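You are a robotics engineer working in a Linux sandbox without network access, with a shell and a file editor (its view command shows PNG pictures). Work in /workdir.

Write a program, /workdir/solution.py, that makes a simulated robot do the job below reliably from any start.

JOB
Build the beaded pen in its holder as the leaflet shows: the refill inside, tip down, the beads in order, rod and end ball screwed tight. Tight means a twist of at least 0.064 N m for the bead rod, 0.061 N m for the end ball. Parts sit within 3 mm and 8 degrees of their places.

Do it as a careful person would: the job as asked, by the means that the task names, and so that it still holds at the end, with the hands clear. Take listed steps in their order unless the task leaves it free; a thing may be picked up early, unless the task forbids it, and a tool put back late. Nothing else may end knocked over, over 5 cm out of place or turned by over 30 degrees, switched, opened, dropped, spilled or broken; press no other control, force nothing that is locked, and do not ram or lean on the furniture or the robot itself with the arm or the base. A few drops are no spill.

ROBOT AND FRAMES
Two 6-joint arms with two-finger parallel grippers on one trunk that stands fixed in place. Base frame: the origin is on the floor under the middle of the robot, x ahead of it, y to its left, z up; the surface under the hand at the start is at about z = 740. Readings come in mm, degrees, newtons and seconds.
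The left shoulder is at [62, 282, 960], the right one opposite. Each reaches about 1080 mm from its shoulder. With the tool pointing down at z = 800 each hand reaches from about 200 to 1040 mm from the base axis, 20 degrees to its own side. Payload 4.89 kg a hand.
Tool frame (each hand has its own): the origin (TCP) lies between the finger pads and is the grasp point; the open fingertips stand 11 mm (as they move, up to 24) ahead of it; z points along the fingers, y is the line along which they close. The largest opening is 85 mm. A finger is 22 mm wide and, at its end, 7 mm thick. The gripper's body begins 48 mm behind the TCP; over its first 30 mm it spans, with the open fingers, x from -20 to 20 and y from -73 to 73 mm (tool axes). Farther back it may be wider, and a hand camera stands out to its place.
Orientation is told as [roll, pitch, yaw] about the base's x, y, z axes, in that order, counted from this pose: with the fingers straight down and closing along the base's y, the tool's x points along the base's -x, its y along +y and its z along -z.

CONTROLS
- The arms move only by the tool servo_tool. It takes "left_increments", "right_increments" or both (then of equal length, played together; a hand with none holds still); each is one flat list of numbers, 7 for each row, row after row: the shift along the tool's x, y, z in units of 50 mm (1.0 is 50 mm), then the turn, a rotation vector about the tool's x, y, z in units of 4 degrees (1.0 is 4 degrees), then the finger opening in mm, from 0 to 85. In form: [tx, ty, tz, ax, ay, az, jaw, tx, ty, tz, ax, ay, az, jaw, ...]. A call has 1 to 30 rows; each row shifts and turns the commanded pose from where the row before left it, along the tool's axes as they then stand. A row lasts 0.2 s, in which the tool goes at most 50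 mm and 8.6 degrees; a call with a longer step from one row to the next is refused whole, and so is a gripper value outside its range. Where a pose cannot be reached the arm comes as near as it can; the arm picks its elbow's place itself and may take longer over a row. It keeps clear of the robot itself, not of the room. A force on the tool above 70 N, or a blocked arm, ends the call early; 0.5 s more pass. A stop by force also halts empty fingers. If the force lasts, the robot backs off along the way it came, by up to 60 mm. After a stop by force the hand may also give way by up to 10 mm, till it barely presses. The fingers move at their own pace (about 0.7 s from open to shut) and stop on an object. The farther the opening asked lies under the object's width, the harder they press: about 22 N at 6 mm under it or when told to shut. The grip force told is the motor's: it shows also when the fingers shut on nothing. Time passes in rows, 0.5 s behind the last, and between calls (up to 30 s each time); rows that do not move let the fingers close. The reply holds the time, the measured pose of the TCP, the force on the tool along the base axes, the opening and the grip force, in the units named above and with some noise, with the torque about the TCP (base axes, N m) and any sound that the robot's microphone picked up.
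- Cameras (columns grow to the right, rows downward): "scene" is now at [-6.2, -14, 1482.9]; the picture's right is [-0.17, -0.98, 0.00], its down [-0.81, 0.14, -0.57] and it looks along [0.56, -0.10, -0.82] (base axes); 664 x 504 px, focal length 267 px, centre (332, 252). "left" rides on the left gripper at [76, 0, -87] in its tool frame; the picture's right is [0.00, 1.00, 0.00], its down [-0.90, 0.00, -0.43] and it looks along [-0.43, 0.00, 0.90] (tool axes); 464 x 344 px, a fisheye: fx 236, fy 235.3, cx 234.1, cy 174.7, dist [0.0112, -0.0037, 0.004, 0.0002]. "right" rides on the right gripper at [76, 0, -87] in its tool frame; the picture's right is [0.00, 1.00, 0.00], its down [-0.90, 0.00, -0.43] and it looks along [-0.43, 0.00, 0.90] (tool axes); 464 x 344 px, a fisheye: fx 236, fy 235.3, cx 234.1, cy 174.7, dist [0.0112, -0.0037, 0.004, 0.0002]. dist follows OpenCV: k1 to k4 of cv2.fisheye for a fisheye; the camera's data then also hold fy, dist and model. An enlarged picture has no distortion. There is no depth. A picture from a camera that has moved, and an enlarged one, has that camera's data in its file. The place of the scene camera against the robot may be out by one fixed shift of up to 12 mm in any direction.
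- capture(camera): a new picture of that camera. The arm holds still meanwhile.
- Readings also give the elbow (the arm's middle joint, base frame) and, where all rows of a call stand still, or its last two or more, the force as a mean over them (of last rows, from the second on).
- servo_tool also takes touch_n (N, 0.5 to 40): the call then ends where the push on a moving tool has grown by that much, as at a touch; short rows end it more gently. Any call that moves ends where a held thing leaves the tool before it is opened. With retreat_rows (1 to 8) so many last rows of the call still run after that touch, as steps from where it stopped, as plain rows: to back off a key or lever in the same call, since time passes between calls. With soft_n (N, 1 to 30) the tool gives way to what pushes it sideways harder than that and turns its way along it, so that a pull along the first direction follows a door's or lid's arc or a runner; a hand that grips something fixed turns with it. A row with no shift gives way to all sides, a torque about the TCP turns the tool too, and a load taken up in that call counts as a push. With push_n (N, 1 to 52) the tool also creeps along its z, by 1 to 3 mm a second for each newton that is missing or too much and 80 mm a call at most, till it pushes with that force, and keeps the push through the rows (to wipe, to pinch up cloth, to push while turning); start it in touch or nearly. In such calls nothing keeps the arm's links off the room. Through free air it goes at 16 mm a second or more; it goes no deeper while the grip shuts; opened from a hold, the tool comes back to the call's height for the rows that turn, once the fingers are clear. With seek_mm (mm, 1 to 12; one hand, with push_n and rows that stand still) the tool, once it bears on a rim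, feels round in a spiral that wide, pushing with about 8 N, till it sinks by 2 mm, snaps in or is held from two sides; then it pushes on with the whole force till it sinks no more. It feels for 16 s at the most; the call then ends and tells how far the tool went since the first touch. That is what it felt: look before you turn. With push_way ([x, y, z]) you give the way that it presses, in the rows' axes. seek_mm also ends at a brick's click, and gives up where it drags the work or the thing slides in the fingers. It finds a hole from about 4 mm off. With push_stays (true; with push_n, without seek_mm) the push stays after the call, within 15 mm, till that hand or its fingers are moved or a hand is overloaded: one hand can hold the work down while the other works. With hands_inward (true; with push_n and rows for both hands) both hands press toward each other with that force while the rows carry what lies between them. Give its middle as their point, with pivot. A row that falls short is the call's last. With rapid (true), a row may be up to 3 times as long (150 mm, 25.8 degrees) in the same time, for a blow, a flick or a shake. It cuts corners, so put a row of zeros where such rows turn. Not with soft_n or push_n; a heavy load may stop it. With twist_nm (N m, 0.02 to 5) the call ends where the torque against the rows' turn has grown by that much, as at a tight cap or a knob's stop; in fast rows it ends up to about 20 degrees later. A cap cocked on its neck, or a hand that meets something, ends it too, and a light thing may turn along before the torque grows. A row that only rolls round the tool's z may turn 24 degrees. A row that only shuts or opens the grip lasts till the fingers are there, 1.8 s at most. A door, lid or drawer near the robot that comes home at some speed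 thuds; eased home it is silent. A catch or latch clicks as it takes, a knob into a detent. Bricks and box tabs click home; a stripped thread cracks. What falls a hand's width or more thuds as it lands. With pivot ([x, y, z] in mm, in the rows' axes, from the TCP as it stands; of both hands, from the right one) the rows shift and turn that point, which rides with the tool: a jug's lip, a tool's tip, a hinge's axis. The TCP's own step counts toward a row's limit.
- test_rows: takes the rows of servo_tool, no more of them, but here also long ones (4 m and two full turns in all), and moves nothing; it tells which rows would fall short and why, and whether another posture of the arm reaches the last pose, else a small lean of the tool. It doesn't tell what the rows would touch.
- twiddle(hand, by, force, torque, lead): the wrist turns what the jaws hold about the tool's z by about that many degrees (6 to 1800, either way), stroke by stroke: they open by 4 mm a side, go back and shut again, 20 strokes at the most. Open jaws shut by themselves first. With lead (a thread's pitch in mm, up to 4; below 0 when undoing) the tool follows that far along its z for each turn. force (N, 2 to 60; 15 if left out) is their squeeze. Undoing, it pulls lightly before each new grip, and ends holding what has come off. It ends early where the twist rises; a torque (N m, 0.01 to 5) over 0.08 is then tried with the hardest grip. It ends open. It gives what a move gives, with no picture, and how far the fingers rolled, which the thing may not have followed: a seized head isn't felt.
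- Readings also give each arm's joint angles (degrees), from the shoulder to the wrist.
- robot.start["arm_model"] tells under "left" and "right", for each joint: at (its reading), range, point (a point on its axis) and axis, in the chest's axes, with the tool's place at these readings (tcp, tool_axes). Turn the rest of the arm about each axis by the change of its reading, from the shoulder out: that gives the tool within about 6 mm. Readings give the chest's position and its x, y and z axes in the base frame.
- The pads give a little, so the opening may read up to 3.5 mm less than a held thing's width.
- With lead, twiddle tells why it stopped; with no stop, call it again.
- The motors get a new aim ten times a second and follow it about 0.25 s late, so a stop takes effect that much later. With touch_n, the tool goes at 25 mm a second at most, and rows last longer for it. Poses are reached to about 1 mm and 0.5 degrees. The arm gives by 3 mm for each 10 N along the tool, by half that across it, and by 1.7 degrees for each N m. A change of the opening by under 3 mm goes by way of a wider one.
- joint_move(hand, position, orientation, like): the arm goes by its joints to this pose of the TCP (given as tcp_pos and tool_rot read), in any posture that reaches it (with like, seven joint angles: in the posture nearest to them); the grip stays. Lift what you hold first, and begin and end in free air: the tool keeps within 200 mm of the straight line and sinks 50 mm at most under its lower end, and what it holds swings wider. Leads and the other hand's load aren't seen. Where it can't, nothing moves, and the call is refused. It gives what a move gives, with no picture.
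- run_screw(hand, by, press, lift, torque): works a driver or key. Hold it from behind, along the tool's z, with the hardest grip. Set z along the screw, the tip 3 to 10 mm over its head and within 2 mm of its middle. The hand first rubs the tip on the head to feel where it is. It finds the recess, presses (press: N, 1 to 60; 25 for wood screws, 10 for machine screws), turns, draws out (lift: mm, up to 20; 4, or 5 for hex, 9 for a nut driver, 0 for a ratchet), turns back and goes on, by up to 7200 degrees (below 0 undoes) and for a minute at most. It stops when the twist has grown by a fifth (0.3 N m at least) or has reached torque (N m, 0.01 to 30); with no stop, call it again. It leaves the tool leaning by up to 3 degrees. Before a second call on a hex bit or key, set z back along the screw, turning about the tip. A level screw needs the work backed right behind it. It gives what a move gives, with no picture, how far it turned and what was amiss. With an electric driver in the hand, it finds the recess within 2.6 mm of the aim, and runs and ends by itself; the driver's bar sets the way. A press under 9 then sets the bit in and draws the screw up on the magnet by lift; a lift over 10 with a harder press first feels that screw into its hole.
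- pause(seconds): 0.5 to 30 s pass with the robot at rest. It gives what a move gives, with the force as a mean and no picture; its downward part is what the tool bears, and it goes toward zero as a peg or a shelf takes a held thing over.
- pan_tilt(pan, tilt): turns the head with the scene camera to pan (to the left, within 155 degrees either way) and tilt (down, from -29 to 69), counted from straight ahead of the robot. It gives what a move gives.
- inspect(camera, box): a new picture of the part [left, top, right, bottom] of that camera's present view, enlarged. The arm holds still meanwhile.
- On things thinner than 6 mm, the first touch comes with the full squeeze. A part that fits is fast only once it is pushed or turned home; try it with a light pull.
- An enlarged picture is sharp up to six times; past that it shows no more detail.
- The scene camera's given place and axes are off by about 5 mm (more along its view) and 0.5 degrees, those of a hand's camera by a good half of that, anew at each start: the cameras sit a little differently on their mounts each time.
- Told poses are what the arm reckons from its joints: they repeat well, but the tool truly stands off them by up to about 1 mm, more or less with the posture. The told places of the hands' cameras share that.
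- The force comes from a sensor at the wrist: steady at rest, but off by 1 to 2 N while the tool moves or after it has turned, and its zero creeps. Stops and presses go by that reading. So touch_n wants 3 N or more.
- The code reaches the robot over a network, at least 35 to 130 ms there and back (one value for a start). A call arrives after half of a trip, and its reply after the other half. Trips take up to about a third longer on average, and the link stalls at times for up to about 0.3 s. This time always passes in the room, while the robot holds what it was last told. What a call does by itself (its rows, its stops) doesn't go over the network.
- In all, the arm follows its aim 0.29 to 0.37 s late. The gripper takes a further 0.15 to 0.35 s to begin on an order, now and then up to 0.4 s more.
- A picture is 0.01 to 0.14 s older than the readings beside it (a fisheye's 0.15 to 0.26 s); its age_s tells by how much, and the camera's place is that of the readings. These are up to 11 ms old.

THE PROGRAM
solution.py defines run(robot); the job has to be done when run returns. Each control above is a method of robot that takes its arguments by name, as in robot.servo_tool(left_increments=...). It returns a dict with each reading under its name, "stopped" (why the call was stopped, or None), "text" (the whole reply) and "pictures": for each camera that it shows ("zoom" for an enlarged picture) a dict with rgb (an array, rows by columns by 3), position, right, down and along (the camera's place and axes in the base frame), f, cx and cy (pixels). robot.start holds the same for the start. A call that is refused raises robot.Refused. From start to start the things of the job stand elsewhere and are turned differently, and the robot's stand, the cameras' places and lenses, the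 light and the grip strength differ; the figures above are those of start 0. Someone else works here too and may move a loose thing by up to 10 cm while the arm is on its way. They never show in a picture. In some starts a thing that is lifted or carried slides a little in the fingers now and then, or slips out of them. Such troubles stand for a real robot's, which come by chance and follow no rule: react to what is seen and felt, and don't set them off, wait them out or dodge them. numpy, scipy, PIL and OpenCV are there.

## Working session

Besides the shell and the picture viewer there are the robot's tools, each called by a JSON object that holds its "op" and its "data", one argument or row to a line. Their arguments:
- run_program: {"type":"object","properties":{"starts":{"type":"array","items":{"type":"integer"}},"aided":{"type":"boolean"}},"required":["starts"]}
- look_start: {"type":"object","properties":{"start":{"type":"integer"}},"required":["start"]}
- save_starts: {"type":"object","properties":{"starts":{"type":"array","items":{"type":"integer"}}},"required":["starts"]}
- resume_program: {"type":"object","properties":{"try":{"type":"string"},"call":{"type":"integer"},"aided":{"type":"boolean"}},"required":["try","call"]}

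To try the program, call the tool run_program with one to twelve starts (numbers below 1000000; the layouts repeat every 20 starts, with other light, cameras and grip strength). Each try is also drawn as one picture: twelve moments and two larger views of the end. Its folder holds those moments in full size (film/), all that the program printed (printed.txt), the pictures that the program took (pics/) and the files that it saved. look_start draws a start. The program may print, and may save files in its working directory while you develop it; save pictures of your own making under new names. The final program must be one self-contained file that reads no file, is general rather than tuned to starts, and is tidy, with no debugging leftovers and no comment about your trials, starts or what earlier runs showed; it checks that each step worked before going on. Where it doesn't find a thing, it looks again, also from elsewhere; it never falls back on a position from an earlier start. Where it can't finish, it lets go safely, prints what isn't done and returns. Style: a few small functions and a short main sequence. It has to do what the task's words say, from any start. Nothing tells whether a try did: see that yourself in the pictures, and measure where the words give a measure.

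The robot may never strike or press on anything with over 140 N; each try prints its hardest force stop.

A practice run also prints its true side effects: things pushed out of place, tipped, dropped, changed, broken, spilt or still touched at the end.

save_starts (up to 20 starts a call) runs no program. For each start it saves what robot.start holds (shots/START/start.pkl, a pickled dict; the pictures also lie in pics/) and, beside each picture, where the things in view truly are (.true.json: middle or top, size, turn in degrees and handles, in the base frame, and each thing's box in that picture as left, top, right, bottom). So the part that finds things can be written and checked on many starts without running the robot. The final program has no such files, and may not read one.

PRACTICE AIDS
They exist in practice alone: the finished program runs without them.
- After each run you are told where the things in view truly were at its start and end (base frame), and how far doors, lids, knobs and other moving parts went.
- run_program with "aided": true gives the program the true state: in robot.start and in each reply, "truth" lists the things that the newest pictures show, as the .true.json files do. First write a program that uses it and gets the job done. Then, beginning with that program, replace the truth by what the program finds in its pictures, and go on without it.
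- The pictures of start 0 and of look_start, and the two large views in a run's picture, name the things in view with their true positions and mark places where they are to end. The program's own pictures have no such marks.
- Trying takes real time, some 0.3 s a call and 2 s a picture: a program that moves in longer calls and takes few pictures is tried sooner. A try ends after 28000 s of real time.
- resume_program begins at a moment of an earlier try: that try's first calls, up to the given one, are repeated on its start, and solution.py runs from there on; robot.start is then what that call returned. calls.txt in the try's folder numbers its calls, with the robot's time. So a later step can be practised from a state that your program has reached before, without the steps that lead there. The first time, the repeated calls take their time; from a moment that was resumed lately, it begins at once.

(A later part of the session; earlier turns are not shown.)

```bash
cd /workdir && cat dev/src/a_geom.py dev/src/b_shapes.py dev/src/c_view.py
```

```text
"""Build the beaded pen in its holder with the right hand.

The head camera finds the parts by colour. The hand camera, calibrated on the holder, then fits
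each part's outline on the table, in the fingers and on the pen. Units: mm, degrees, newtons.
"""
from contextlib import suppress
from dataclasses import dataclass, replace
from itertools import combinations, product

import cv2
import numpy as np
from numpy.linalg import inv, norm
from scipy.optimize import least_squares
from scipy.spatial.transform import Rotation

TABLE = 740.0
UP = np.array([0.0, 0.0, 1.0])
FINGERTIP = 24.4                      # how far the nearly shut fingertips stand ahead of the TCP
LENS = np.array([76.4, 0.0, -86.4])   # the hand camera's place in the tool frame
RIGHT_SHOULDER = np.array([60.0, -420.0, 960.0])
RNG = np.random.default_rng(0)


class Trouble(Exception):
    """A step did not work out."""


# ---------------------------------------------------------------- poses (4 x 4 matrices)

def pose(place=(0, 0, 0), turn=(0, 0, 0)):
    """A pose from a place and a rotation vector in degrees."""
    out = np.eye(4)
    out[:3, :3] = Rotation.from_rotvec(np.array(turn, float), degrees=True).as_matrix()
    out[:3, 3] = place
    return out


def turn_of(frame):
    return Rotation.from_matrix(frame[:3, :3]).as_rotvec(degrees=True)


def apply(frame, points):
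    return np.asarray(points, float) @ frame[:3, :3].T + frame[:3, 3]


def unit(v):
    return v / (norm(v, axis=-1, keepdims=True) + 1e-12)


def heading(v):
    return np.degrees(np.arctan2(v[1], v[0]))


def angle(a, b):
    return np.degrees(np.arccos(np.clip(unit(a) @ unit(b), -1, 1)))


def swing(a, b):
    """The shortest rotation that takes direction a to direction b."""
    axis = np.cross(a, b)
    return pose(turn=(unit(axis) if norm(axis) > 1e-9 else np.array([1.0, 0, 0])) * angle(a, b))


def aim(yaw, pitch=0.0):
    """The tool's orientation: fingers down, then pitched so that the camera rises."""
    return pose(turn=(0, 0, yaw)) @ pose(turn=(0, 180, 0)) @ pose(turn=(0, pitch, 0))


def pin(frame, own, place):
    """The frame shifted so that its own point lies at the place."""
    return pose(np.asarray(place, float) - apply(frame, own)) @ frame


def at_height(ray, z):
    start, way = ray
    return start + way * (z - start[2]) / way[2]


def raised(frame, height):
    return pose(UP * height) @ frame


# ---------------------------------------------------------------- the parts' shapes

@dataclass(eq=False)
class Shape:
    """A round or six-sided thing, with z along its axis from its foot."""
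    body: list               # (z, radius) of the solid, for what it hides
    rings: list = ()         # (z, radius) of circular edges
    tubes: list = ()         # (z0, z1, radius)
    balls: list = ()         # (z, radius)
    lines: list = ()         # (start, end) of straight edges
    middle: float = 0.0      # the height about which a fit turns it

    def edges(self, eye):
        """The outline as seen from the eye: points, tangents and whether they turn with it."""
        around = np.linspace(0, 2 * np.pi, 49)[:, None]
        across = unit(np.cross(UP, eye + [1e-6, 0, 0]))
        curves = [(r * np.c_[np.cos(around), np.sin(around), 0 * around] + z * UP, 1) for z, r in self.rings]
        curves += [(np.linspace(a, b, 3 + int(norm(np.subtract(a, b)) / 1.5)), 1) for a, b in self.lines]
        for z0, z1, r in self.tubes:
            lean = min(r / np.hypot(*eye[:2]), 1.0)
            for side in (-1, 1):
                foot = r * (side * np.sqrt(1 - lean ** 2) * across + lean * np.cross(across, UP))
                curves.append((foot + np.linspace(z0, z1, 4 + int((z1 - z0) / 1.5))[:, None] * UP, 1))
        for z, r in self.balls:
            seen = (eye - z * UP) / r
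            k, fine = 1 / (seen @ seen), np.linspace(0, 2 * np.pi, 97)[:, None]
            rim = np.cos(fine) * across + np.sin(fine) * np.cross(unit(seen), across)
            curves.append(((seen * k + np.sqrt(1 - k) * rim) * r + z * UP, 0))
        return (np.vstack([(c[1:] + c[:-1]) / 2 for c, _ in curves]),
                np.vstack([unit(np.diff(c, axis=0)) for c, _ in curves]),
                np.concatenate([np.full(len(c) - 1, rigid, bool) for c, rigid in curves]))

    def hides(self, points):
        z, r = np.array(self.body, float).T
        return np.hypot(points[..., 0], points[..., 1]) < np.interp(points[..., 2], z, r, 0, 0) - 0.25


def hexagon(z, flat):
    corners = [apply(pose(UP * z, UP * a), (flat * 1.1547, 0, 0)) for a in range(30, 391, 60)]
    return list(zip(corners, corners[1:]))


def sphere(z, r, low, high):
    return [(h, np.sqrt(max(r * r - (h - z) ** 2, 0))) for h in np.linspace(low, high, 25)]


def upon(shape, height, others):
    """A shape at a height on the pen's axis, partly hidden by the other (shape, height) pairs."""
    zs = np.arange(-60, 130, 0.25)
    radii = [np.interp(zs + height - up, *np.array(s.body, float).T, 0, 0) for s, up in others + [(shape, height)]]
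    return replace(shape, body=list(zip(zs, np.max(radii, 0))))


POST = Shape([(8, 17), (53.7, 17)], rings=[(53.7, 16.75)], lines=hexagon(53.7, 6.9), middle=53.7)
PLATE = Shape([(0, 17), (54, 17)], middle=8, lines=[
    ((-42, 28, 8), (42, 28, 8)), ((-42, -28, 8), (42, -28, 8)),
    ((51, -20, 8), (51, 20, 8)), ((-51, -20, 8), (-51, 20, 8))])
BARREL = Shape([(0, 2.5), (17, 6.5), (71.4, 6.5), (71.5, 5), (78.4, 5)],
               rings=[(78.5, 3.5), (78.5, 4.3), (71.5, 5)], middle=60,
               lines=hexagon(71.3, 6.45) + hexagon(17, 6.45)
               + [(a, a + 54 * UP) for a, _ in hexagon(17, 6.42)])
REFILL = Shape([(0, 0.8), (7.9, 1.6), (8, 2.8), (77.4, 2.8)], rings=[(8, 2.8), (67.8, 2.8), (77.5, 2.75)],
               tubes=[(8, 77, 2.8), (0.5, 5, 1.0)], middle=66)
ROD = Shape([(0, 6.7), (24.5, 6.9), (25.4, 5.8), (25.5, 1.5), (86.8, 1.5), (87.7, 0.6)],
            rings=[(0, 6.7), (25.5, 5.8), (24.5, 6.9), (25.5, 1.5), (87.8, 0.66), (86.8, 1.5)],
            tubes=[(0, 21, 6.7), (26, 86.8, 1.5)], middle=60)
ROUND = Shape(sphere(7.35, 8.1, 0, 14.5), rings=[(0, 2.7), (14.6, 2.7)], balls=[(7.35, 8.12)], middle=7.35)
DOTTED = Shape([(0, 8), (2.3, 9.55), (13.9, 9.55), (16.1, 8)],
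               rings=[(16.2, 8), (16.2, 2.65), (0, 8), (0, 2.65), (2.3, 9.55), (13.9, 9.55)],
               tubes=[(2.3, 13.9, 9.55)], middle=8.1)
SPACER = Shape([(0, 5.5), (1.2, 6.55), (4.8, 6.55), (5.9, 5.5)],
               rings=[(6, 5.5), (6, 2.7), (0, 5.5), (0, 2.7), (1.2, 6.55), (4.8, 6.55)], middle=3)
BALL = Shape(sphere(5.4, 6.5, 0.1, 11.9), rings=[(0, 2.7)], balls=[(5.4, 6.5)], middle=5.4)

# ---------------------------------------------------------------- pictures and outline fits

def camera_of(picture):
    camera = pose(picture["position"])
    camera[:3, :3] = np.column_stack([picture[k] for k in ("right", "down", "along")])
    return camera


class View:
    """An enlarged picture with its camera; tool and jaw say where the fingers were."""

    def __init__(self, picture, fix=np.eye(4), tool=None, jaw=85.0):
        self.told = camera_of(picture)
        self.camera, self.tool, self.jaw = self.told @ fix, tool, jaw
        self.rgb = np.asarray(picture["rgb"], np.float32)
        self.f, self.centre = picture["f"], np.array([picture["cx"], picture["cy"]]) - 0.5
        self.fields = {}

    @property
    def eye(self):
        return self.camera[:3, 3]

    def pixels(self, points):
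        seen = (points - self.eye) @ self.camera[:3, :3]
        return self.centre + self.f * seen[..., :2] / np.maximum(seen[..., 2:], 1)

    def sample(self, image, points):
        """The image's values where a 2-D array of points shows; 0 outside the picture."""
        return cv2.remap(image, self.pixels(points).astype(np.float32), None, cv2.INTER_LINEAR)

    def shows(self, points):
        """Which of the points lie in the picture and not behind a finger."""
        uv = self.pixels(points)
        shown = ((uv > 3) & (uv < np.array(self.rgb.shape[1::-1]) - 4)).all(-1)
        if self.tool is not None:
            way = apply(inv(self.tool), sight_lines(points, self.eye, np.arange(0.5, 150, 3)))
            finger = (abs(way[..., 0]) < 12) & (way[..., 2] < FINGERTIP + 0.5)
            shown &= ~(finger & (abs(way[..., 1]) > self.jaw / 2 - 0.2)).any(-1)
        return shown

    def edge_field(self, blur):
        """The picture's thinned edges as (cos, sin) of twice their direction, blurred."""
        if 0 not in self.fields:
            smooth = cv2.GaussianBlur(self.rgb, (0, 0), 1.5)
            gy, gx = np.gradient(smooth, axis=(0, 1))
            field = np.dstack([(gx * gx - gy * gy).sum(2), 2 * (gx * gy).sum(2)])
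            power = norm(field, axis=2)
            half = np.arctan2(field[..., 1], field[..., 0]) / 2
            grid = np.dstack(np.mgrid[:power.shape[0], :power.shape[1]][::-1]).astype(np.float32)
            step = np.dstack([np.cos(half), np.sin(half)])
            crest = np.all([power >= cv2.remap(power, grid + s * step, None, cv2.INTER_LINEAR) for s in (-1, 1)], 0)
            floor = 1.0 + 8 * np.median(power)
            self.fields[0] = field * (crest / (power + floor))[..., None]
        if blur not in self.fields:
            self.fields[blur] = cv2.GaussianBlur(self.fields[0], (0, 0), blur) * np.float32(2.5 * blur)
        return self.fields[blur]


def sight_lines(points, eye, steps):
    return points[:, None] + unit(eye - points)[:, None] * steps[:, None]


def outline(view, shape, frame, floor=-np.inf):
    """The visible outline of a shape: points, their doubled normals in the picture, rigidity."""
    eye = apply(inv(frame), view.eye)
    own, tangents, rigid = shape.edges(eye)
    points = apply(frame, own)
    keep = ~shape.hides(sight_lines(own, eye, np.geomspace(0.3, 90, 45))).any(1)
    keep &= view.shows(points) & (points[:, 2] > floor)
    du, dv = unit(view.pixels(points + 0.1 * tangents @ frame[:3, :3].T) - view.pixels(points)).T
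    return points[keep], np.c_[dv * dv - du * du, -2 * du * dv][keep], rigid[keep]


def climb(score, reach, count, rounds):
    """The best six numbers within the reach, by a random search that breeds its best."""
    tries = np.vstack([np.zeros(6), RNG.uniform(-1, 1, (count, 6)) * reach])
    for n in range(rounds):
        best = tries[np.argsort(-score(tries))[:40]]
        a, b, c = best[RNG.integers(40, size=(3, 300))]
        young = a + 0.6 * (b - c) + RNG.normal(size=a.shape) * reach * 0.15 * 0.7 ** n
        tries = np.vstack([best, young.clip(-reach, reach)])
    return tries[0]


def locate(views, shape, guess, reach, axes=np.eye(4), floor=-np.inf):
    """Fit a shape's outline to the views; returns its pose and the share of the outline found.

    reach bounds the shifts (mm) and turns (degrees) from the guess, along the given axes.
    """
    reach, axes = np.array(reach, float), axes[:3, :3]
    frame, total, match = guess, np.zeros(6), 0.0
    for blur, span, count in ((4.0, reach, 4000), (2.0, np.minimum(reach, [1.5] * 3 + [5] * 3), 600),
                              (1.2, np.minimum(reach, [0.4] * 3 + [2] * 3), 300)):
        pivot = apply(frame, UP * shape.middle)
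        seen = [(view, *outline(view, shape, frame, floor)) for view in views]
        seen = [s for s in seen if len(s[1])]
        size = sum(len(s[1]) for s in seen)
        if size < 15:
            return guess, 0.0

        def found(steps):
            turns = Rotation.from_rotvec(steps[:, 3:] @ axes.T, degrees=True).as_matrix()
            rows = []
            for view, points, normals, rigid in seen:
                moved = np.where(rigid[:, None], (points - pivot) @ turns.transpose(0, 2, 1) + pivot, points)
                field = view.sample(view.edge_field(blur), moved + (steps[:, :3] @ axes.T)[:, None])
                rows.append((field * normals).sum(2).clip(-0.2, 1.0))
            return np.hstack(rows)

        def score(steps):
            return found(steps).mean(1) - 0.02 * (((total + steps) / (reach + 1e-9)) ** 2).sum(1)

        step = climb(score, span, count, 12)
        total += step
        match = (found(step[None]) > 0.3).mean()
        frame = pose(pivot + axes @ step[:3], axes @ step[3:]) @ pose(-pivot) @ frame
    return frame, match



def bore(views, frame, shape):
    """The pose of a round part, turned about its middle to where its hole shows best."""
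    centre = apply(frame, UP * shape.middle)
    ways = unit(RNG.normal(size=(20000, 3)))
    first = unit(np.cross(ways, [0.1, 0.2, 1]))[:, None]
    around = np.linspace(0, 2 * np.pi, 24, endpoint=False)[:, None]
    spokes = np.cos(around) * first + np.sin(around) * np.cross(ways[:, None], first)
    score = np.zeros(len(ways))
    for view, (z, r) in product(views, shape.rings):
        points = centre + ways[:, None] * (z - shape.middle) + r * spokes
        du, dv = unit(np.gradient(view.pixels(points), axis=1)).transpose(2, 0, 1)
        found = (view.sample(view.edge_field(2.0), points) * np.dstack([dv * dv - du * du, -2 * du * dv])).sum(2)
        facing = np.sign(z - shape.middle) * ways @ unit(view.eye - centre)
        score += (found.clip(-0.2, 0.7).mean(1) - 0.1) * np.interp(facing, [0.25, 0.5], [0, 1])
    return pin(swing(UP, ways[score.argmax()]), UP * shape.middle, centre), score.max()
```

```bash
cd /workdir && cat dev/src/d_colour.py dev/src/e_hand.py
```

```text
# ---------------------------------------------------------------- finding things by colour

PALETTE = {          # log red/green, log blue/green and log green, each against the table's wood
    "wood": (0, 0, 0), "shade": (0, 0, -0.5), "slate": (-0.21, 0.42, -0.6), "dark": (-0.15, 0.35, -2),
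    "white": (-0.12, 0.31, 0.15), "grey": (-0.12, 0.28, -0.2), "brown": (0.19, 0.08, -1.2),
    "brass": (0.2, -0.6, -0.6), "gold": (0.07, -0.3, -0.5), "yellow": (0.02, -0.72, 0),
    "green": (-0.6, -0.2, -0.4), "teal": (-0.5, 0.25, -0.85), "blue": (-0.22, 0.78, -1),
    "pink": (0.27, 0.46, -0.25), "purple": (0.21, 0.98, -0.85)}


def tints(rgb):
    r, g, b = np.moveaxis(np.log(rgb + 4), -1, 0)
    return np.stack([r - g, b - g, g], -1)


class Survey:
    """The table around a place as seen from one eye, as a map of colours at 1 mm a pixel."""

    def __init__(self, views, around):
        self.eye, self.corner = views[0].eye, np.r_[around[:2] - 550, TABLE + 8]
        grid = self.corner + np.dstack([*np.mgrid[:1100, :1100][::-1], np.zeros((1100, 1100))])
        rgb = np.zeros(grid.shape, np.float32)
        for view in views:
            inside = view.sample(np.ones(view.rgb.shape[:2], np.float32), grid) > 0.999
            rgb[inside] = view.sample(view.rgb, grid)[inside]
        tint = tints(cv2.GaussianBlur(rgb, (0, 0), 0.8))
        warm = tint[(tint[..., 0] > 0.03) & (tint[..., 1] < -0.2)]
        if len(warm) < 1000:
            raise Trouble("the table is not in view")
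        self.wood = np.median(warm[warm[:, 2] >= np.median(warm[:, 2])], 0)
        self.labels = np.argmin([np.float32((tint - self.wood - c) ** 2 @ [1.5, 1, 0.1]) for c in PALETTE.values()], 0)

    def mask(self, colours):
        return np.uint8(np.isin(self.labels, [list(PALETTE).index(c) for c in colours]))

    def patches(self, colours, area):
        """Patches of about that area that are not drawn on paper: (misfit, their table points)."""
        mask = cv2.morphologyEx(self.mask(colours), cv2.MORPH_CLOSE, np.ones((3, 3)))
        mask = cv2.morphologyEx(mask, cv2.MORPH_OPEN, np.ones((4, 4) if area > 100 else (2, 2)))
        _, numbers, boxes, _ = cv2.connectedComponentsWithStats(mask)
        paper, table, found = self.mask(["white", "grey"]), self.mask(["wood", "slate"]), []
        for n, (x, y, w, h, size) in enumerate(boxes):
            window = np.s_[max(y - 12, 0):y + h + 12, max(x - 12, 0):x + w + 12]
            if n and area / 6 < size < area * 5:
                own = numbers[window] == n
                if paper[window][~own].mean() < 0.4:
                    points = np.argwhere(own)[:, ::-1] + [window[1].start, window[0].start] + self.corner[:2]
                    found.append((abs(np.log(size / area)) + 1 - table[window][~own].mean(), points))
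        return sorted(found, key=lambda patch: patch[0])

    def ray(self, points):
        """The line of sight through the middle of a patch."""
        return self.eye, np.r_[points.mean(0), self.corner[2]] - self.eye

    def erase(self, point):
        """Forget what was seen at a point."""
        x, y = (at_height((self.eye, point - self.eye), self.corner[2]) - self.corner)[:2].astype(int)
        self.labels[max(y - 12, 0):y + 12, max(x - 12, 0):x + 12] = list(PALETTE).index("dark")

    def leaflet(self, holder):
        """The foot of the leaflet near the holder: x runs along it and y away from the holder."""
        paper = cv2.morphologyEx(self.mask(["white", "grey"]), cv2.MORPH_OPEN, np.ones((7, 7)))
        rim = paper & cv2.dilate(self.mask(["wood", "shade"]), np.ones((7, 7)))
        points = np.argwhere(rim)[:, ::-1] + self.corner[:2] - holder[:2]
        points = np.c_[points, 0 * points[:, 0]][norm(points, axis=1) < 380]
        frames = [pose(turn=UP * a) for a in np.arange(-180, 10, 1.0)]
        counts = np.array([np.histogram(points @ f[:3, 1], np.arange(60, 260, 4))[0] for f in frames])
        turn, step = np.unravel_index(counts.argmax(), counts.shape)
        if counts.max() < 150:
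            raise Trouble("the leaflet is not in view")
        along, away = (points @ frames[turn][:3, :2]).T
        ends = np.percentile(along[abs(away - 62 - 4 * step) < 4], [2, 98])
        return pose(holder) @ frames[turn] @ pose((ends.mean(), 60 + 4 * step, 0))


# ---------------------------------------------------------------- the arm

def yaw_of(tool):
    """The tool's yaw, in the range that the right wrist passes without meeting its stop."""
    middle = heading(tool[:3, 3] - RIGHT_SHOULDER) - 12
    return (heading(tool[:3, 1]) - 90 - middle + 180) % 360 - 180 + middle


def path(start, goal, stride=45.0):
    """Poses from start to goal, each a row's length from the last; start itself is left out."""
    spin = yaw_of(goal) - yaw_of(start)
    rest = turn_of(inv(start) @ pose(turn=-UP * spin) @ goal)
    shift = goal[:3, 3] - start[:3, 3]
    count = 1 + int(max(norm(shift) / stride, (abs(spin) + norm(rest)) / 8))
    return [pin(pose(turn=UP * spin * t) @ start @ pose(turn=rest * t), (0, 0, 0), start[:3, 3] + shift * t)
            for t in np.arange(1, count + 1) / count]


class Hand:
    """One arm: goal is the pose its tool was last told, tool the one it reads."""

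    def __init__(self, robot, side):
        self.robot, self.side, self.jaw, self.fix = robot, side, 85.0, np.eye(4)
        self.offset = np.zeros(3)         # from the tool's readings to where its camera puts it
        self.read(robot.start)
        self.lens = robot.start["pictures"][side]
        self.mount = pin(inv(self.tool) @ camera_of(self.lens), (0, 0, 0), LENS)

    def read(self, reply):
        turn = Rotation.from_euler("xyz", reply[f"{self.side}_tool_rot"], degrees=True).as_rotvec(degrees=True)
        self.goal = self.tool = pose(self.offset + reply[f"{self.side}_tcp_pos"], turn) @ aim(0)
        self.width = reply[f"{self.side}_gripper_width"]
        return reply["stopped"]

    def rows(self, poses):
        steps = [inv(a) @ b for a, b in zip([self.goal] + poses, poses)]
        return {f"{self.side}_increments": [float(v) for s in steps for v in (*s[:3, 3] / 50, *turn_of(s) / 4, self.jaw)]}

    def move(self, *goals, jaw=None, stride=45.0, rest=1, **options):
        """Pass through the goals and rest for some rows; returns why it stopped short, or None."""
        self.jaw = self.jaw if jaw is None else jaw
        poses = [self.goal]
        for goal in goals:
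            poses += path(poses[-1], goal, stride)
        poses = poses[1:] + poses[-1:] * rest
        for n in range(0, len(poses), 30):
            rows = poses[n:n + 30]
            stopped = self.read(self.robot.servo_tool(**self.rows(rows), **options))
            if stopped:
                return stopped
            error = self.tool @ inv(rows[-1])
            if norm(self.tool[:3, 3] - rows[-1][:3, 3]) < 0.8 and norm(turn_of(error)) < 0.4:
                self.goal = rows[-1]
        return None

    def reach(self, *goals, **options):
        """Like move, but it must arrive."""
        stopped = self.move(*goals, **options)
        if stopped or (goals and norm(self.tool[:3, 3] - goals[-1][:3, 3]) > 5):
            raise Trouble(stopped or "the arm did not reach its goal")

    def look(self, point, radius):
        """An enlarged picture of what lies within the radius of a point."""
        x, y, z = seen = apply(inv(self.tool @ self.mount @ self.fix), point)
        off = np.arctan2(np.hypot(x, y), z)
        bent = off * (1 + np.dot(self.lens["dist"], off ** np.array([2, 4, 6, 8])))
        middle = np.array([self.lens["cx"], self.lens["cy"]]) + self.lens["f"] * bent * unit(np.array([x, y]))
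        half = int(np.clip(self.lens["f"] * radius / norm(seen), 38, 120))
        middle = middle.clip(half, np.array(self.lens["rgb"].shape[1::-1]) - half).astype(int)
        reply = self.robot.inspect(camera=self.side, box=[int(v) for v in (*middle - half, *middle + half)])
        picture = reply["pictures"]["zoom"]
        change = picture["position"] - apply(self.tool, LENS)
        self.offset, self.tool, self.goal = self.offset + change, pose(change) @ self.tool, pose(change) @ self.goal
        return View(picture, self.fix, self.tool, self.width)


def gripper(jaw):
    """Points on the outside of the fingers, the gripper's body, the wrist and the camera."""
    points = []
    for z, side in product((FINGERTIP, 18, 11, 3, -5, -12, -20, -28, -36, -48, -63, -78), (-1, 1)):
        thick, wide = np.interp(z, [-48, -35, -20, -11, 11, 18], [60, 50, 24, 13, 13, 7]), 11 + 3 * (z < -11) + 6 * (z < -40)
        ys = np.linspace(jaw / 2 * (z > -40), min(jaw / 2 + thick, 73), 3 + int(thick / 7))
        points += product(np.linspace(-wide, wide, 5), side * ys, [z])
    for z, a in product((-78, -110, -142, -175, -210, -250, -290), np.radians(np.arange(0, 360, 15))):
        points.append(np.interp(z, [-210, -142], [60, 42]) * np.array([np.cos(a), np.sin(a), 0]) + UP * z)
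    points += product(np.arange(40, 101, 12), np.arange(-24, 25, 12), (-72, -95, -120))
    return np.array(points)


# ---------------------------------------------------------------- what is in the way

def block(frame, top, size=(0, 0), radius=0.0):
    """An upright solid: a rectangle in the frame's xy, widened by a radius, up to a height."""
    return [*frame[:2, 3], *unit(frame[:2, 0]), size[0] / 2, size[1] / 2, radius, top]


def clearance(blocks, points):
    """How far the points keep from the blocks. Heights are known best, so they count fivefold."""
    x, y, c, s, long, wide, radius, top = np.array(blocks).T
    dx, dy = points[:, :1] - x, points[:, 1:2] - y
    aside = np.hypot((abs(c * dx + s * dy) - long).clip(0), (abs(c * dy - s * dx) - wide).clip(0)) - radius
    return np.maximum(aside - 1e-6, 5 * (points[:, 2:] - top)).min()


def roomiest(options, blocks, points, wanted):
    """Of (cost, tool pose) options, the best one once crowding is added to its cost."""
    best, least = None, np.inf
    for cost, tool in sorted(options, key=lambda option: option[0]):
        if cost >= least:
            break
        if abs(yaw_of(tool) - heading(tool[:3, 3] - RIGHT_SHOULDER) + 12) < 160:
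            room = clearance(blocks, apply(tool, points))
            cost += 6 * max(1 - room / wanted, 0) ** 2
            if room > 0.5 and cost < least:
                best, least = tool, cost
    if best is None:
        raise Trouble("there is no room for the hand")
    return best
```

```bash
cd /workdir && cat dev/src/f_bench.py dev/src/g_steps.py
```

```text
# ---------------------------------------------------------------- the parts

@dataclass(eq=False)
class Part:
    """Heights are along the part's own axis, but those of its foot are over the table."""
    name: str
    shape: Shape
    colours: tuple           # those of its patch in a survey, the main one first
    area: float              # of that patch
    mark: float              # the height of that patch
    kept: float              # its foot's height where it is laid out
    hold: float              # the height at which it is gripped
    width: float             # and its width there
    seat: float              # its foot's height in the finished pen
    enter: float             # how far it must overlap what takes it before it may be let go
    screwed: bool = False

    @property
    def length(self):
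        return self.shape.body[-1][0]

    @property
    def radius(self):
        return max(r for _, r in self.shape.body)


STEPS = [
    Part("barrel", BARREL, ("teal",), 400, 51, 6, 60, 13, 8, 42),
    Part("refill", REFILL, ("blue",), 35, 74, 6, 66, 5.6, 21, 45),
    Part("bead rod", ROD, ("brass", "gold"), 220, 18, 6, 60, 3, 80.2, 2.5, screwed=True),
    Part("pink bead", ROUND, ("pink",), 200, 7.35, 0, 7.35, 16.2, 105.4, 12),
    Part("first spacer", SPACER, ("gold", "brass", "yellow"), 90, 3, 14, 3, 13.1, 120.2, 8),
    Part("dotted bead", DOTTED, ("white", "grey"), 250, 11, 0, 8.1, 19, 126.1, 12),
    Part("second spacer", SPACER, ("gold", "brass", "yellow"), 90, 3, 14, 3, 13.1, 142.1, 8),
    Part("yellow bead", ROUND, ("yellow", "brass"), 200, 7.35, 0, 7.35, 16.2, 148.1, 10),
    Part("end ball", BALL, ("grey", "white"), 35, 5.4, 14, 5.4, 13, 162.9, 1, screwed=True)]
SLOTS = {BARREL: -46.0, REFILL: 0.0, ROD: 47.0}          # their places along the rack


# ---------------------------------------------------------------- the workplace

class Bench:
    """What is known of the table and the pen, with the hand that works there."""

    def __init__(self, robot):
        self.robot, self.hand = robot, Hand(robot, "right")
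        self.things, self.slots, self.built, self.surveys = {}, {}, [], 0
        self.holder = self.pen = self.map = self.rack = self.picked = None
        self.table, self.facing = TABLE, 0.0

    @property
    def tall(self):
        """The height of the pen as far as it is built."""
        return max([POST.middle] + [part.seat + part.length for part in self.built])

    def blocks(self, but=None):
        pen = [block(pose(apply(self.pen, UP * self.tall)), self.table + self.tall, radius=11)] * bool(self.built)
        return pen + [b for name, blocks in self.things.items() if name != but for b in blocks]

    def go(self, goal, jaw=None, load=()):
        """Rise until the way is free, cross over and sink to the goal."""
        hand, blocks = self.hand, self.blocks()
        points = np.vstack([gripper(max(hand.width, jaw or 0)), *load])
        blocks.append(block(self.holder, self.table + (25 if self.built[2:] else 85), (4000, 4000)))
        for height in np.arange(max(hand.goal[2, 3], goal[2, 3]), 1200, 12):
            over = [raised(tool, height - tool[2, 3]) for tool in (hand.goal, goal)]
            way = path(*over, stride=10)
            if all(clearance(blocks, apply(tool, points) - 12 * UP) > 15 for tool in way):
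                break
        if over[0][2, 3] > hand.goal[2, 3] + 0.1:
            hand.reach(over[0], rest=0)
        hand.reach(over[1], goal, jaw=jaw, rest=2)

    def views(self, point, radius, near=70):
        """Two slanted pictures of a point, from sides about a right angle apart."""
        hand, blocks, views, yaws = self.hand, self.blocks(), [], []
        while len(views) < 2:
            options = []
            for yaw, height, slant in product(self.facing + np.arange(-180, 180, 15), near + np.arange(0, 161, 40), (42, 28)):
                tool = pin(aim(yaw), (76 - (87 + height) * np.tan(np.radians(slant)), 0, height), point)
                sight = sight_lines(point[None], apply(tool, LENS), np.arange(16, 200, 6))[0]
                apart = abs((yaw - yaws[0] + 180) % 360 - 180) if yaws else 90
                options.append((abs(apart - 90) / 20 + abs(yaw - self.facing) / 150 + (height - near) / 80
                                + (slant < 30) + 4 * (clearance(blocks, sight) < 3), tool))
            tool = roomiest(options, blocks, gripper(70), 30)
            self.go(tool, jaw=70)
            views.append(hand.look(point, radius))
            yaws.append(yaw_of(tool))
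        return views

    def shows(self, views, point, part):
        """Whether the part's colour shows at the point in one of the views."""
        for view in views:
            spread = RNG.uniform(-1, 1, (1, 200, 2)) @ view.camera[:3, :2].T * min(part.radius * 0.65, 5)
            tint = np.median(tints(view.sample(view.rgb, point + spread)[0]), 0) - self.map.wood
            if min(norm((tint.clip(-0.8) - PALETTE[c])[:2]) for c in part.colours) < 0.28:
                return True
        return False


def head_survey(robot, around):
    """A survey through the head camera, from four enlarged pictures."""
    tiles = [robot.inspect(camera="scene", box=[x, y, x + 200, y + 150]) for x, y in product((137, 327), (107, 247))]
    return Survey([View(tile["pictures"]["zoom"]) for tile in tiles], around)


def survey(bench):
    """Map the table through the hand camera, each time from another place."""
    hand, centre = bench.hand, bench.holder[:3, 3]
    turn, aside = [(0, 0), (35, 130), (-35, -130), (90, 0), (-90, 0)][bench.surveys % 5]
    bench.surveys += 1
    frame = pose(centre, UP * bench.facing)
    bench.go(pin(aim(bench.facing + turn, 6), LENS, apply(frame, (-70, aside, 470))), jaw=85)
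    frame = pose(apply(frame, (-40, aside, 0)), UP * (bench.facing + turn))
    bench.map = Survey([hand.look(apply(frame, (0, y, 0)), 200) for y in (-330, 330, 0)], centre)
    note_things(bench)


def note_things(bench):
    """Note the bead board, the rack and the loose parts of the last survey as obstacles."""
    things, seen, table = bench.things, bench.map, bench.table
    for misfit, points in seen.patches(["slate"], 15000)[:1]:
        middle, size, turn = cv2.minAreaRect(np.float32(points))
        if min(size) > 110 and max(size) < 150:
            board = pose((*middle, 0), UP * turn)
            things["board"] = [block(board, table + 8, (138, 138))]
            things["pegs"] = [block(board @ pose((x, y, 0)), table + 29, radius=9) for x, y in product((-48, 0, 48), repeat=2)]
    for part in STEPS[len(bench.built):]:
        for ray in sightings(bench, part)[:part.kept < 10]:
            note_part(bench, part, pose(at_height(ray, table + part.kept + part.mark) - UP * part.mark))


def note_part(bench, part, frame):
    """Note where a part is; two parts that stand in the rack also tell where that is."""
    heights = np.arange(0, part.length + 3, 4)
    bench.things[part.name] = [block(pose(p), p[2] + 2 + r * norm(frame[:2, 2]), radius=r + 0.5) for p, r in zip(
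        apply(frame, heights[:, None] * UP), np.interp(heights, *np.array(part.shape.body).T))]
    if part.shape in SLOTS and frame[2, 2] > 0.95:
        bench.slots[SLOTS[part.shape]] = frame[:3, 3]
    for (a, p), (b, q) in combinations(sorted(bench.slots.items()), 2):
        if abs(norm(q - p) - (b - a)) < 8:
            bench.rack = pose(p, UP * heading(q - p)) @ pose((-a, 0, 0))
            bench.things["rack"] = [block(bench.rack, bench.table + 6, (140, 44)),
                                    block(bench.rack @ pose((-23, 0, 0)), bench.table + 36, (90, 38))]
            break


def sightings(bench, part):
    """Lines of sight to what may be the part in the last survey, the likeliest first."""
    seen, ranked = bench.map, []
    patches = seen.patches(part.colours, part.area)
    if part.shape is SPACER:          # its flat top may mirror the lamp
        patches += seen.patches(("gold", "brass", "yellow", "wood", "shade", "white", "grey"), 120)
    for misfit, points in patches:
        spot = at_height(seen.ray(points), bench.table + part.kept + part.mark)
        sight = sight_lines(spot[None], seen.eye, np.arange(-30, 250, 3))[0]
        on_pen = bench.built and clearance([block(bench.holder, bench.table + bench.tall)], sight[sight[:, 2] > bench.table + 50]) < 10
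        on_peg = "pegs" in bench.things and clearance(bench.things["pegs"], spot[None] - UP * 50) < 0
        slender = np.divide(*np.sqrt(np.linalg.eigvalsh(np.cov(points.T)) + 1)[::-1])
        cost = misfit + (norm(spot - bench.holder[:3, 3]) / 250) ** 2 + 1.5 * (on_peg != (part.kept > 10))
        if cost < 6 and not on_pen and clearance(bench.things["leaflet"], spot[None]) > 0:
            ranked.append((cost + np.log(slender) * (part.length < 20), seen.ray(points)))
    if part.shape in SLOTS and bench.rack is not None:
        ranked.append((2.0, (apply(bench.rack, (SLOTS[part.shape], 0, 0)), UP)))
    return [ray for _, ray in sorted(ranked, key=lambda entry: entry[0])]


def set_up(bench):
    """Park the left arm, find the holder and the leaflet, calibrate the hand camera and survey."""
    robot, hand, left = bench.robot, bench.hand, Hand(bench.robot, "left")
    left.move(raised(left.goal, 1150 - left.goal[2, 3]), pin(aim(0), (0, 0, 0), (380, 520, 1200)))
    hand.reach(raised(hand.goal, 1150 - hand.goal[2, 3]))
    for aside in (None, (380, -560, 1200), (650, -500, 1250)):
        if aside:
            hand.move(pin(aim(0), (0, 0, 0), aside))
        seen = head_survey(robot, np.array([600.0, 0, 0]))
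        for _, points in seen.patches(["brown"], 6000)[:2]:
            spot = at_height(seen.ray(points), TABLE + 18) - UP * 18
            try:
                leaflet = seen.leaflet(spot)
                bench.facing = heading(leaflet[:3, 1])
                calibrate(bench, spot)
            except Trouble:
                continue
            leaflet = pose(bench.holder[:3, 3] - spot) @ leaflet
            bench.things["leaflet"] = [block(leaflet @ pose((0, 100 + 9 * n, 0)), TABLE + 25 * (n + 1), (640, 200)) for n in range(11)]
            return survey(bench)
    raise Trouble("the holder was not found")


def calibrate(bench, spot):
    """Look at the holder's socket from many sides; that tells its place and the camera's mount."""
    hand, top = bench.hand, UP * POST.middle
    hand.reach(raised(hand.goal, 1150 - hand.goal[2, 3]), pin(aim(bench.facing), (-30, 0, 356), spot + top),
               pin(aim(bench.facing), (-30, 0, 240), spot + top), jaw=85, rest=2)
    wide = hand.look(spot + top / 2, 85)
    post, match = locate([wide], POST, pose(spot), (28, 28, 0, 0, 0, 30))
    if match < 0.5:
        raise Trouble("that is not the holder")
    seen = []
    for yaw, pitch, own in ((0, 0, (0, 0, 150)), (-50, 0, (0, 0, 80)), (-50, 20, (30, 0, 100)), (0, 0, (40, 60, 80)),
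                            (0, -20, (0, 0, 90)), (50, 0, (40, -60, 80)), (50, 0, (0, 0, 80))):
        hand.reach(pin(aim(bench.facing + yaw, pitch), own, apply(post, top)), rest=2)
        view = hand.look(apply(post, top), 28)
        frame, match = locate([view], POST, post, (8, 8, 0, 0, 0, 8))
        frame, match = locate([view], POST, frame, (3, 3, 4, 0, 0, 3))
        if match > 0.5:
            seen.append((view, view.pixels(apply(frame, top)), heading(frame[:3, 0]) - heading(post[:3, 0])))
    if len(seen) < 6:
        raise Trouble("the socket does not show well")

    def misses(x):
        for view, _, _ in seen:
            view.camera = view.told @ pose(x[3:6], x[6:])
        return np.r_[np.ravel([view.pixels(x[:3]) - pixel for view, pixel, _ in seen]), x[3:6] / 3, x[6:] / 0.5,
                     x[2] - TABLE - POST.middle]

    x = least_squares(misses, np.r_[apply(post, top), np.zeros(6)], loss="soft_l1").x
    hand.fix = pose(x[3:6], x[6:])
    bench.holder = pose(x[:3] - top, UP * (heading(post[:3, 0]) + np.median([turn for _, _, turn in seen])))
    bench.pen, bench.table = bench.holder, bench.holder[2, 3]
    wide.camera = wide.told @ hand.fix
    plate, _ = locate([wide], PLATE, pose(x[:3] - top, UP * (bench.facing + 90)), (1, 1, 0, 0, 0, 35))
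    bench.things["holder"] = [block(plate, bench.table, (4000, 4000)), block(plate, bench.table + 8.5, (102, 56)),
                              block(plate, x[2], radius=17)]


# ---------------------------------------------------------------- finding and picking a part

def postures(bench, part, ray, standing):
    """How a part seen as that patch may rest: its marked point and the poses to try."""
    height = part.kept + part.mark if standing else np.interp(part.mark, *np.array(part.shape.body).T)
    spot = at_height(ray, bench.table + height)
    turns = [np.eye(4)] if standing else [pose(turn=UP * a) @ pose(turn=(0, 90, 0)) for a in range(0, 360, 20)]
    if not standing and part.length < 20:
        turns = [np.eye(4)] + turns[:9] * (not part.shape.balls)
    return spot, [pin(turn, UP * part.mark, spot) for turn in turns]


def examine(bench, part, ray, standing):
    """Look closely at a patch; returns the part's pose."""
    spot, guesses = postures(bench, part, ray, standing)
    long = part.length > 20
    middle = apply(guesses[0], UP * part.length * 0.6) if long and standing else spot
    views = bench.views(middle, (50 if standing else 95) if long else 30, near=110 if long else 70)
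    shape, floor = replace(part.shape, middle=part.mark), -np.inf
    if long and standing:
        reach, floor = (8, 8, 2, 4, 4, 30 * (part.shape is BARREL)), bench.table + 37 * (part.shape is not ROD)
    elif standing and not part.shape.balls:
        reach = (8, 8, 10, 4, 4, 0)
    elif part.shape.balls:
        shape, reach = replace(part.shape, rings=[]), (8, 8, 10, 0, 0, 0)
    else:
        reach = (8, 8, 5, 8, 8, 14)
    frame, match = max((locate(views, shape, guess, reach, floor=floor) for guess in guesses), key=lambda fit: fit[1])
    if match < 0.52 or not bench.shows(views, apply(frame, UP * part.mark), part):
        raise Trouble("that is not the part")
    if part.shape.balls and not (part.shape is BALL and standing):
        frame, _ = locate(views, part.shape, bore(views, frame, part.shape)[0], (0.4, 0.4, 0.4, 5, 5, 5))
    return frame


def find(bench, part):
    """The part's pose. Where the last survey does not lead to it, the table is surveyed again."""
    for attempt in range(6):
        with suppress(Trouble):
            if attempt:
                survey(bench)
        for ray, standing in product(sightings(bench, part)[:2 + attempt // 3], (True, False)[:1 + bool(attempt)]):
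            with suppress(Trouble):
                frame = examine(bench, part, ray, standing)
                note_part(bench, part, frame)
                return frame
    return None


def upright(part, held):
    """The part's pose in the hand; one with two like ends is taken the way up that suits."""
    if part.length < 20 and not part.screwed and held[2, 2] > 0:
        return pin(held @ pose(turn=(180, 0, 0)), UP * part.hold, apply(held, UP * part.hold))
    return held


def grips(bench, part, frame):
    """Ways to grip the part that let the hand stand it upright, each with a cost."""
    hexagonal = part.shape is BARREL and frame[2, 2] > 0.9
    first = heading(frame[:3, 1] if hexagonal else frame[:3, 2])
    for yaw, pitch in product(first + np.arange(0, 360, 60 if hexagonal else 10), (0, -12, -24, 12, 24, 36, 48, 60)):
        tool = aim(yaw, pitch)
        x, y, z = upright(part, inv(tool) @ frame)[:3, 2]
        lean = np.degrees(np.arctan2(x, -z))
        if abs(y) < 0.2 and -56 < lean < 40:
            cost = (abs((yaw - bench.facing + 180) % 360 - 180) / 200 + abs(pitch) / 40 + abs(y) * 6
                    + abs(lean) / (10 if part.screwed else 25))
            for aside, depth in product((0, -3.5, 3.5, -7, 7), (17, 18.5, 20, 21.5)):
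                yield (cost + aside ** 2 / 25 + (depth - 17) ** 2 / 12,
                       pin(tool, (aside, 0, depth), apply(frame, UP * part.hold)))


def pick(bench, part, frame):
    """Grip the part and lift it; returns its pose in the hand."""
    hand, spot, jaw = bench.hand, apply(frame, UP * part.hold), part.width + 8
    blocks = [b for b in bench.blocks(but=part.name) if b not in bench.things.get("pegs", ()) or norm(b[:2] - spot[:2]) > 12]
    grip = roomiest(grips(bench, part, frame), blocks, gripper(jaw), 8)
    bench.go(raised(grip, 35), jaw=jaw)
    view = hand.look(spot, 25)
    now, match = locate([view], part.shape, frame, (1.5, 1.5, 0, 0, 0, 0), floor=spot[2] - 25)
    if match < 0.3:
        raise Trouble("it is no longer where it was")
    grip = pose(now[:3, 3] - frame[:3, 3]) @ grip
    hand.reach(grip, touch_n=5)
    hand.reach(jaw=0, rest=3)
    bench.picked = grip
    if not part.width - 4 < hand.width < part.width + 3:
        raise Trouble("the fingers missed it")
    held = upright(part, inv(hand.tool) @ now)
    del bench.things[part.name]
    bench.map.erase(apply(frame, UP * part.mark))
    hand.reach(raised(hand.goal, 45 if part.length > 20 else 25), stride=15, rest=0)
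    return pose((0, -apply(held, UP * part.hold)[1], 0)) @ held


# ---------------------------------------------------------------- putting it on the pen

def mouth(bench):
    """The shape that takes the next part, the height of its foot and the height of its top."""
    base = bench.built[0 if len(bench.built) < 3 else 2] if bench.built else None
    return (base.shape, base.seat, base.seat + base.length) if base else (POST, 0, POST.middle)


def measure_pen(bench, views, reach):
    """Fit the top of the pen, which leans a little in its socket; returns how well it fits."""
    shape, foot, top = mouth(bench)
    shape = replace(upon(shape, foot, [(p.shape, p.seat) for p in bench.built]), middle=top - foot)
    for scale in (1, 0.3):
        frame, match = locate(views, shape, bench.pen @ pose(UP * foot), np.multiply(reach, scale), floor=bench.table + top - 30)
        if match > 0.3:
            tip = apply(frame, UP * shape.middle)
            bench.pen = pin(swing(UP, tip - apply(bench.holder, UP * 30)) @ bench.holder, UP * top, tip)
    return match


def measure_held(bench, part, held):
    """The part's pose in the hand as it is now, for it may have slid, and the picture of it."""
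    hand = bench.hand
    view = hand.look(apply(hand.tool @ held, UP * (part.length / 2 - 6)), 48 if part.length > 20 else 24)
    shape, roll = replace(part.shape, middle=part.hold), 12 if part.shape is ROUND else 2
    frame, match = locate([view], shape, hand.tool @ held, (3, 0.8, 3, roll, 10, 2), axes=hand.tool)
    if match < 0.6:
        wider = locate([view], shape, hand.tool @ held, (8, 0.8, 8, roll, 30, 2), axes=hand.tool)
        frame, match = max((frame, match + 0.05), wider, key=lambda fit: fit[1])
    if match < 0.35:
        raise Trouble("it does not show in the fingers")
    return inv(hand.tool) @ frame, view


def over_pen(bench, part, held, height, yaw):
    """The tool's pose that holds the part on the pen's axis with its foot at that height."""
    tool = bench.pen @ pose(UP * height) @ inv(held)
    spin = yaw - yaw_of(tool)
    if part.shape is BARREL:
        spin = round(spin / 60) * 60
    return bench.pen @ pose(UP * height, UP * spin) @ inv(held)


def insert(bench, part, held):
    """Carry the part to the pen, line it up and lower it until it is well engaged."""
    hand, top = bench.hand, mouth(bench)[2]
    lowest = max(part.seat + 4, top - 58) if part.length < 20 and not part.screwed else max(part.seat - 2, top - 57)
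    options = [(abs(turn - 50 * part.screwed) / 100, over_pen(bench, part, held, top + 5, bench.facing + turn)) for turn in range(-120, 121, 20)]
    yaw = yaw_of(roomiest(options, bench.things["leaflet"], gripper(part.width), 60))
    load = [apply(held, UP * z) + (0, 0, part.radius) for z in np.linspace(0, part.length, 8)]
    bench.go(over_pen(bench, part, held, bench.tall + 17, yaw), load=load)
    for nudge in ((0, 0), (0, 0), (1.2, 0), (-1.2, 0), (0, 1), (0, -1), (2.4, 0), (-2.4, 0)):
        held, view = measure_held(bench, part, held)
        if bench.built:
            measure_pen(bench, [view], (1.5, 1.5, 0, 0, 0, 0))
        shift = pose(apply(aim(yaw), (*nudge, 0)))
        hand.reach(shift @ over_pen(bench, part, held, bench.tall + 4, yaw))
        stopped = hand.move(shift @ over_pen(bench, part, held, lowest, yaw), touch_n=4)
        depth = top - apply(inv(bench.pen) @ hand.tool @ held, (0, 0, 0))[2]
        if depth > part.enter:
            return held
        hand.reach(over_pen(bench, part, held, bench.tall + 17, yaw), stride=15, rest=2)
    raise Trouble("it does not go on")


def catch_thread(bench):
    """Give the held part a first turn on its thread, so that it stays when it is let go."""
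    hand = bench.hand
    if angle(hand.tool[:3, 2], -UP) < 15:
        turns = [bench.pen @ pose(-UP * a / 300, -UP * a) @ inv(bench.pen) for a in range(7, 155, 7)]
        hand.move(*[turn @ hand.goal for turn in turns], touch_n=10)


def put_back(bench, part):
    """Return what the fingers still hold to where it came from."""
    hand = bench.hand
    if hand.jaw == 0 and hand.width > 1.5:
        with suppress(Trouble):
            bench.go(raised(bench.picked, 45), load=[(0, 0, 20 + part.hold)])
        hand.move(bench.picked, touch_n=4)


def let_go(bench, part):
    """Open the fingers and lift them clear."""
    hand = bench.hand
    hand.move(jaw=max(hand.jaw, part.width + 8), rest=3)
    hand.move(raised(hand.goal, 30), stride=15, rest=0)


def on_pen(bench, part):
    """Look at the pen; returns how far above its seat the part is, or None if it is not on it."""
    others = [(p.shape, p.seat) for p in bench.built]
    bench.built.append(part)
    try:
        views = bench.views(apply(bench.pen, UP * (bench.tall + max(part.seat, bench.tall - 75)) / 2), 45)
        frame, match = locate(views, upon(part.shape, part.seat, others), bench.pen @ pose(UP * (part.seat + 1)),
                              (5, 5, 5, 2, 2, 0), floor=bench.table + 56)
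        if match < 0.5 or not bench.shows(views, apply(frame, UP * part.mark), part):
            return None
        rise = apply(inv(bench.pen) @ frame, (0, 0, 0))[2] - part.seat
        measure_pen(bench, views, (6, 6, 5, 0, 0, 0))
        return rise
    finally:
        bench.built.pop()


def tighten(bench, part):
    """Grip the part on its axis and turn it until the twist rises."""
    hand = bench.hand
    level = part.seat + (20 if part.shape is ROD else 2) + FINGERTIP
    grip = bench.pen @ pose(UP * level) @ inv(pose(turn=turn_of(bench.holder))) @ aim(bench.facing + 60)
    bench.go(raised(grip, bench.table + part.seat + part.length + 45 - grip[2, 3]), jaw=22)
    hand.reach(grip, touch_n=5)
    for _ in range(4):
        stopped = hand.read(bench.robot.twiddle(hand="right", by=1800, force=20, torque=0.1, lead=1.0 if part.shape is ROD else 0.5))
        if stopped:
            break
    let_go(bench, part)
    return "twist" in (stopped or "")


def add(bench, part):
    """Put one part on the pen, and try again for as long as it is not seen in its place."""
    rise = None
    for _ in range(7):
        if rise is None:
            frame = find(bench, part)
            if frame is None:
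                raise Trouble(f"the {part.name} is nowhere to be seen")
            try:
                insert(bench, part, pick(bench, part, frame))
                if part.screwed:
                    catch_thread(bench)
            except Trouble:
                put_back(bench, part)
            let_go(bench, part)
            rise = on_pen(bench, part)
        tight = not part.screwed
        if part.screwed and rise is not None:
            tight, rise = tighten(bench, part), on_pen(bench, part)
        if tight and rise is not None and abs(rise) < 2.5:
            return bench.built.append(part)
    raise Trouble(f"the {part.name} does not stay in its place")


def run(robot):
    bench = Bench(robot)
    try:
        set_up(bench)
        for part in STEPS:
            add(bench, part)
    except (Trouble, robot.Refused) as trouble:
        print("Not done:", ", ".join(part.name for part in STEPS[len(bench.built):]), "-", trouble)
    bench.hand.move(raised(bench.hand.goal, max(1050 - bench.hand.goal[2, 3], 0)))
```

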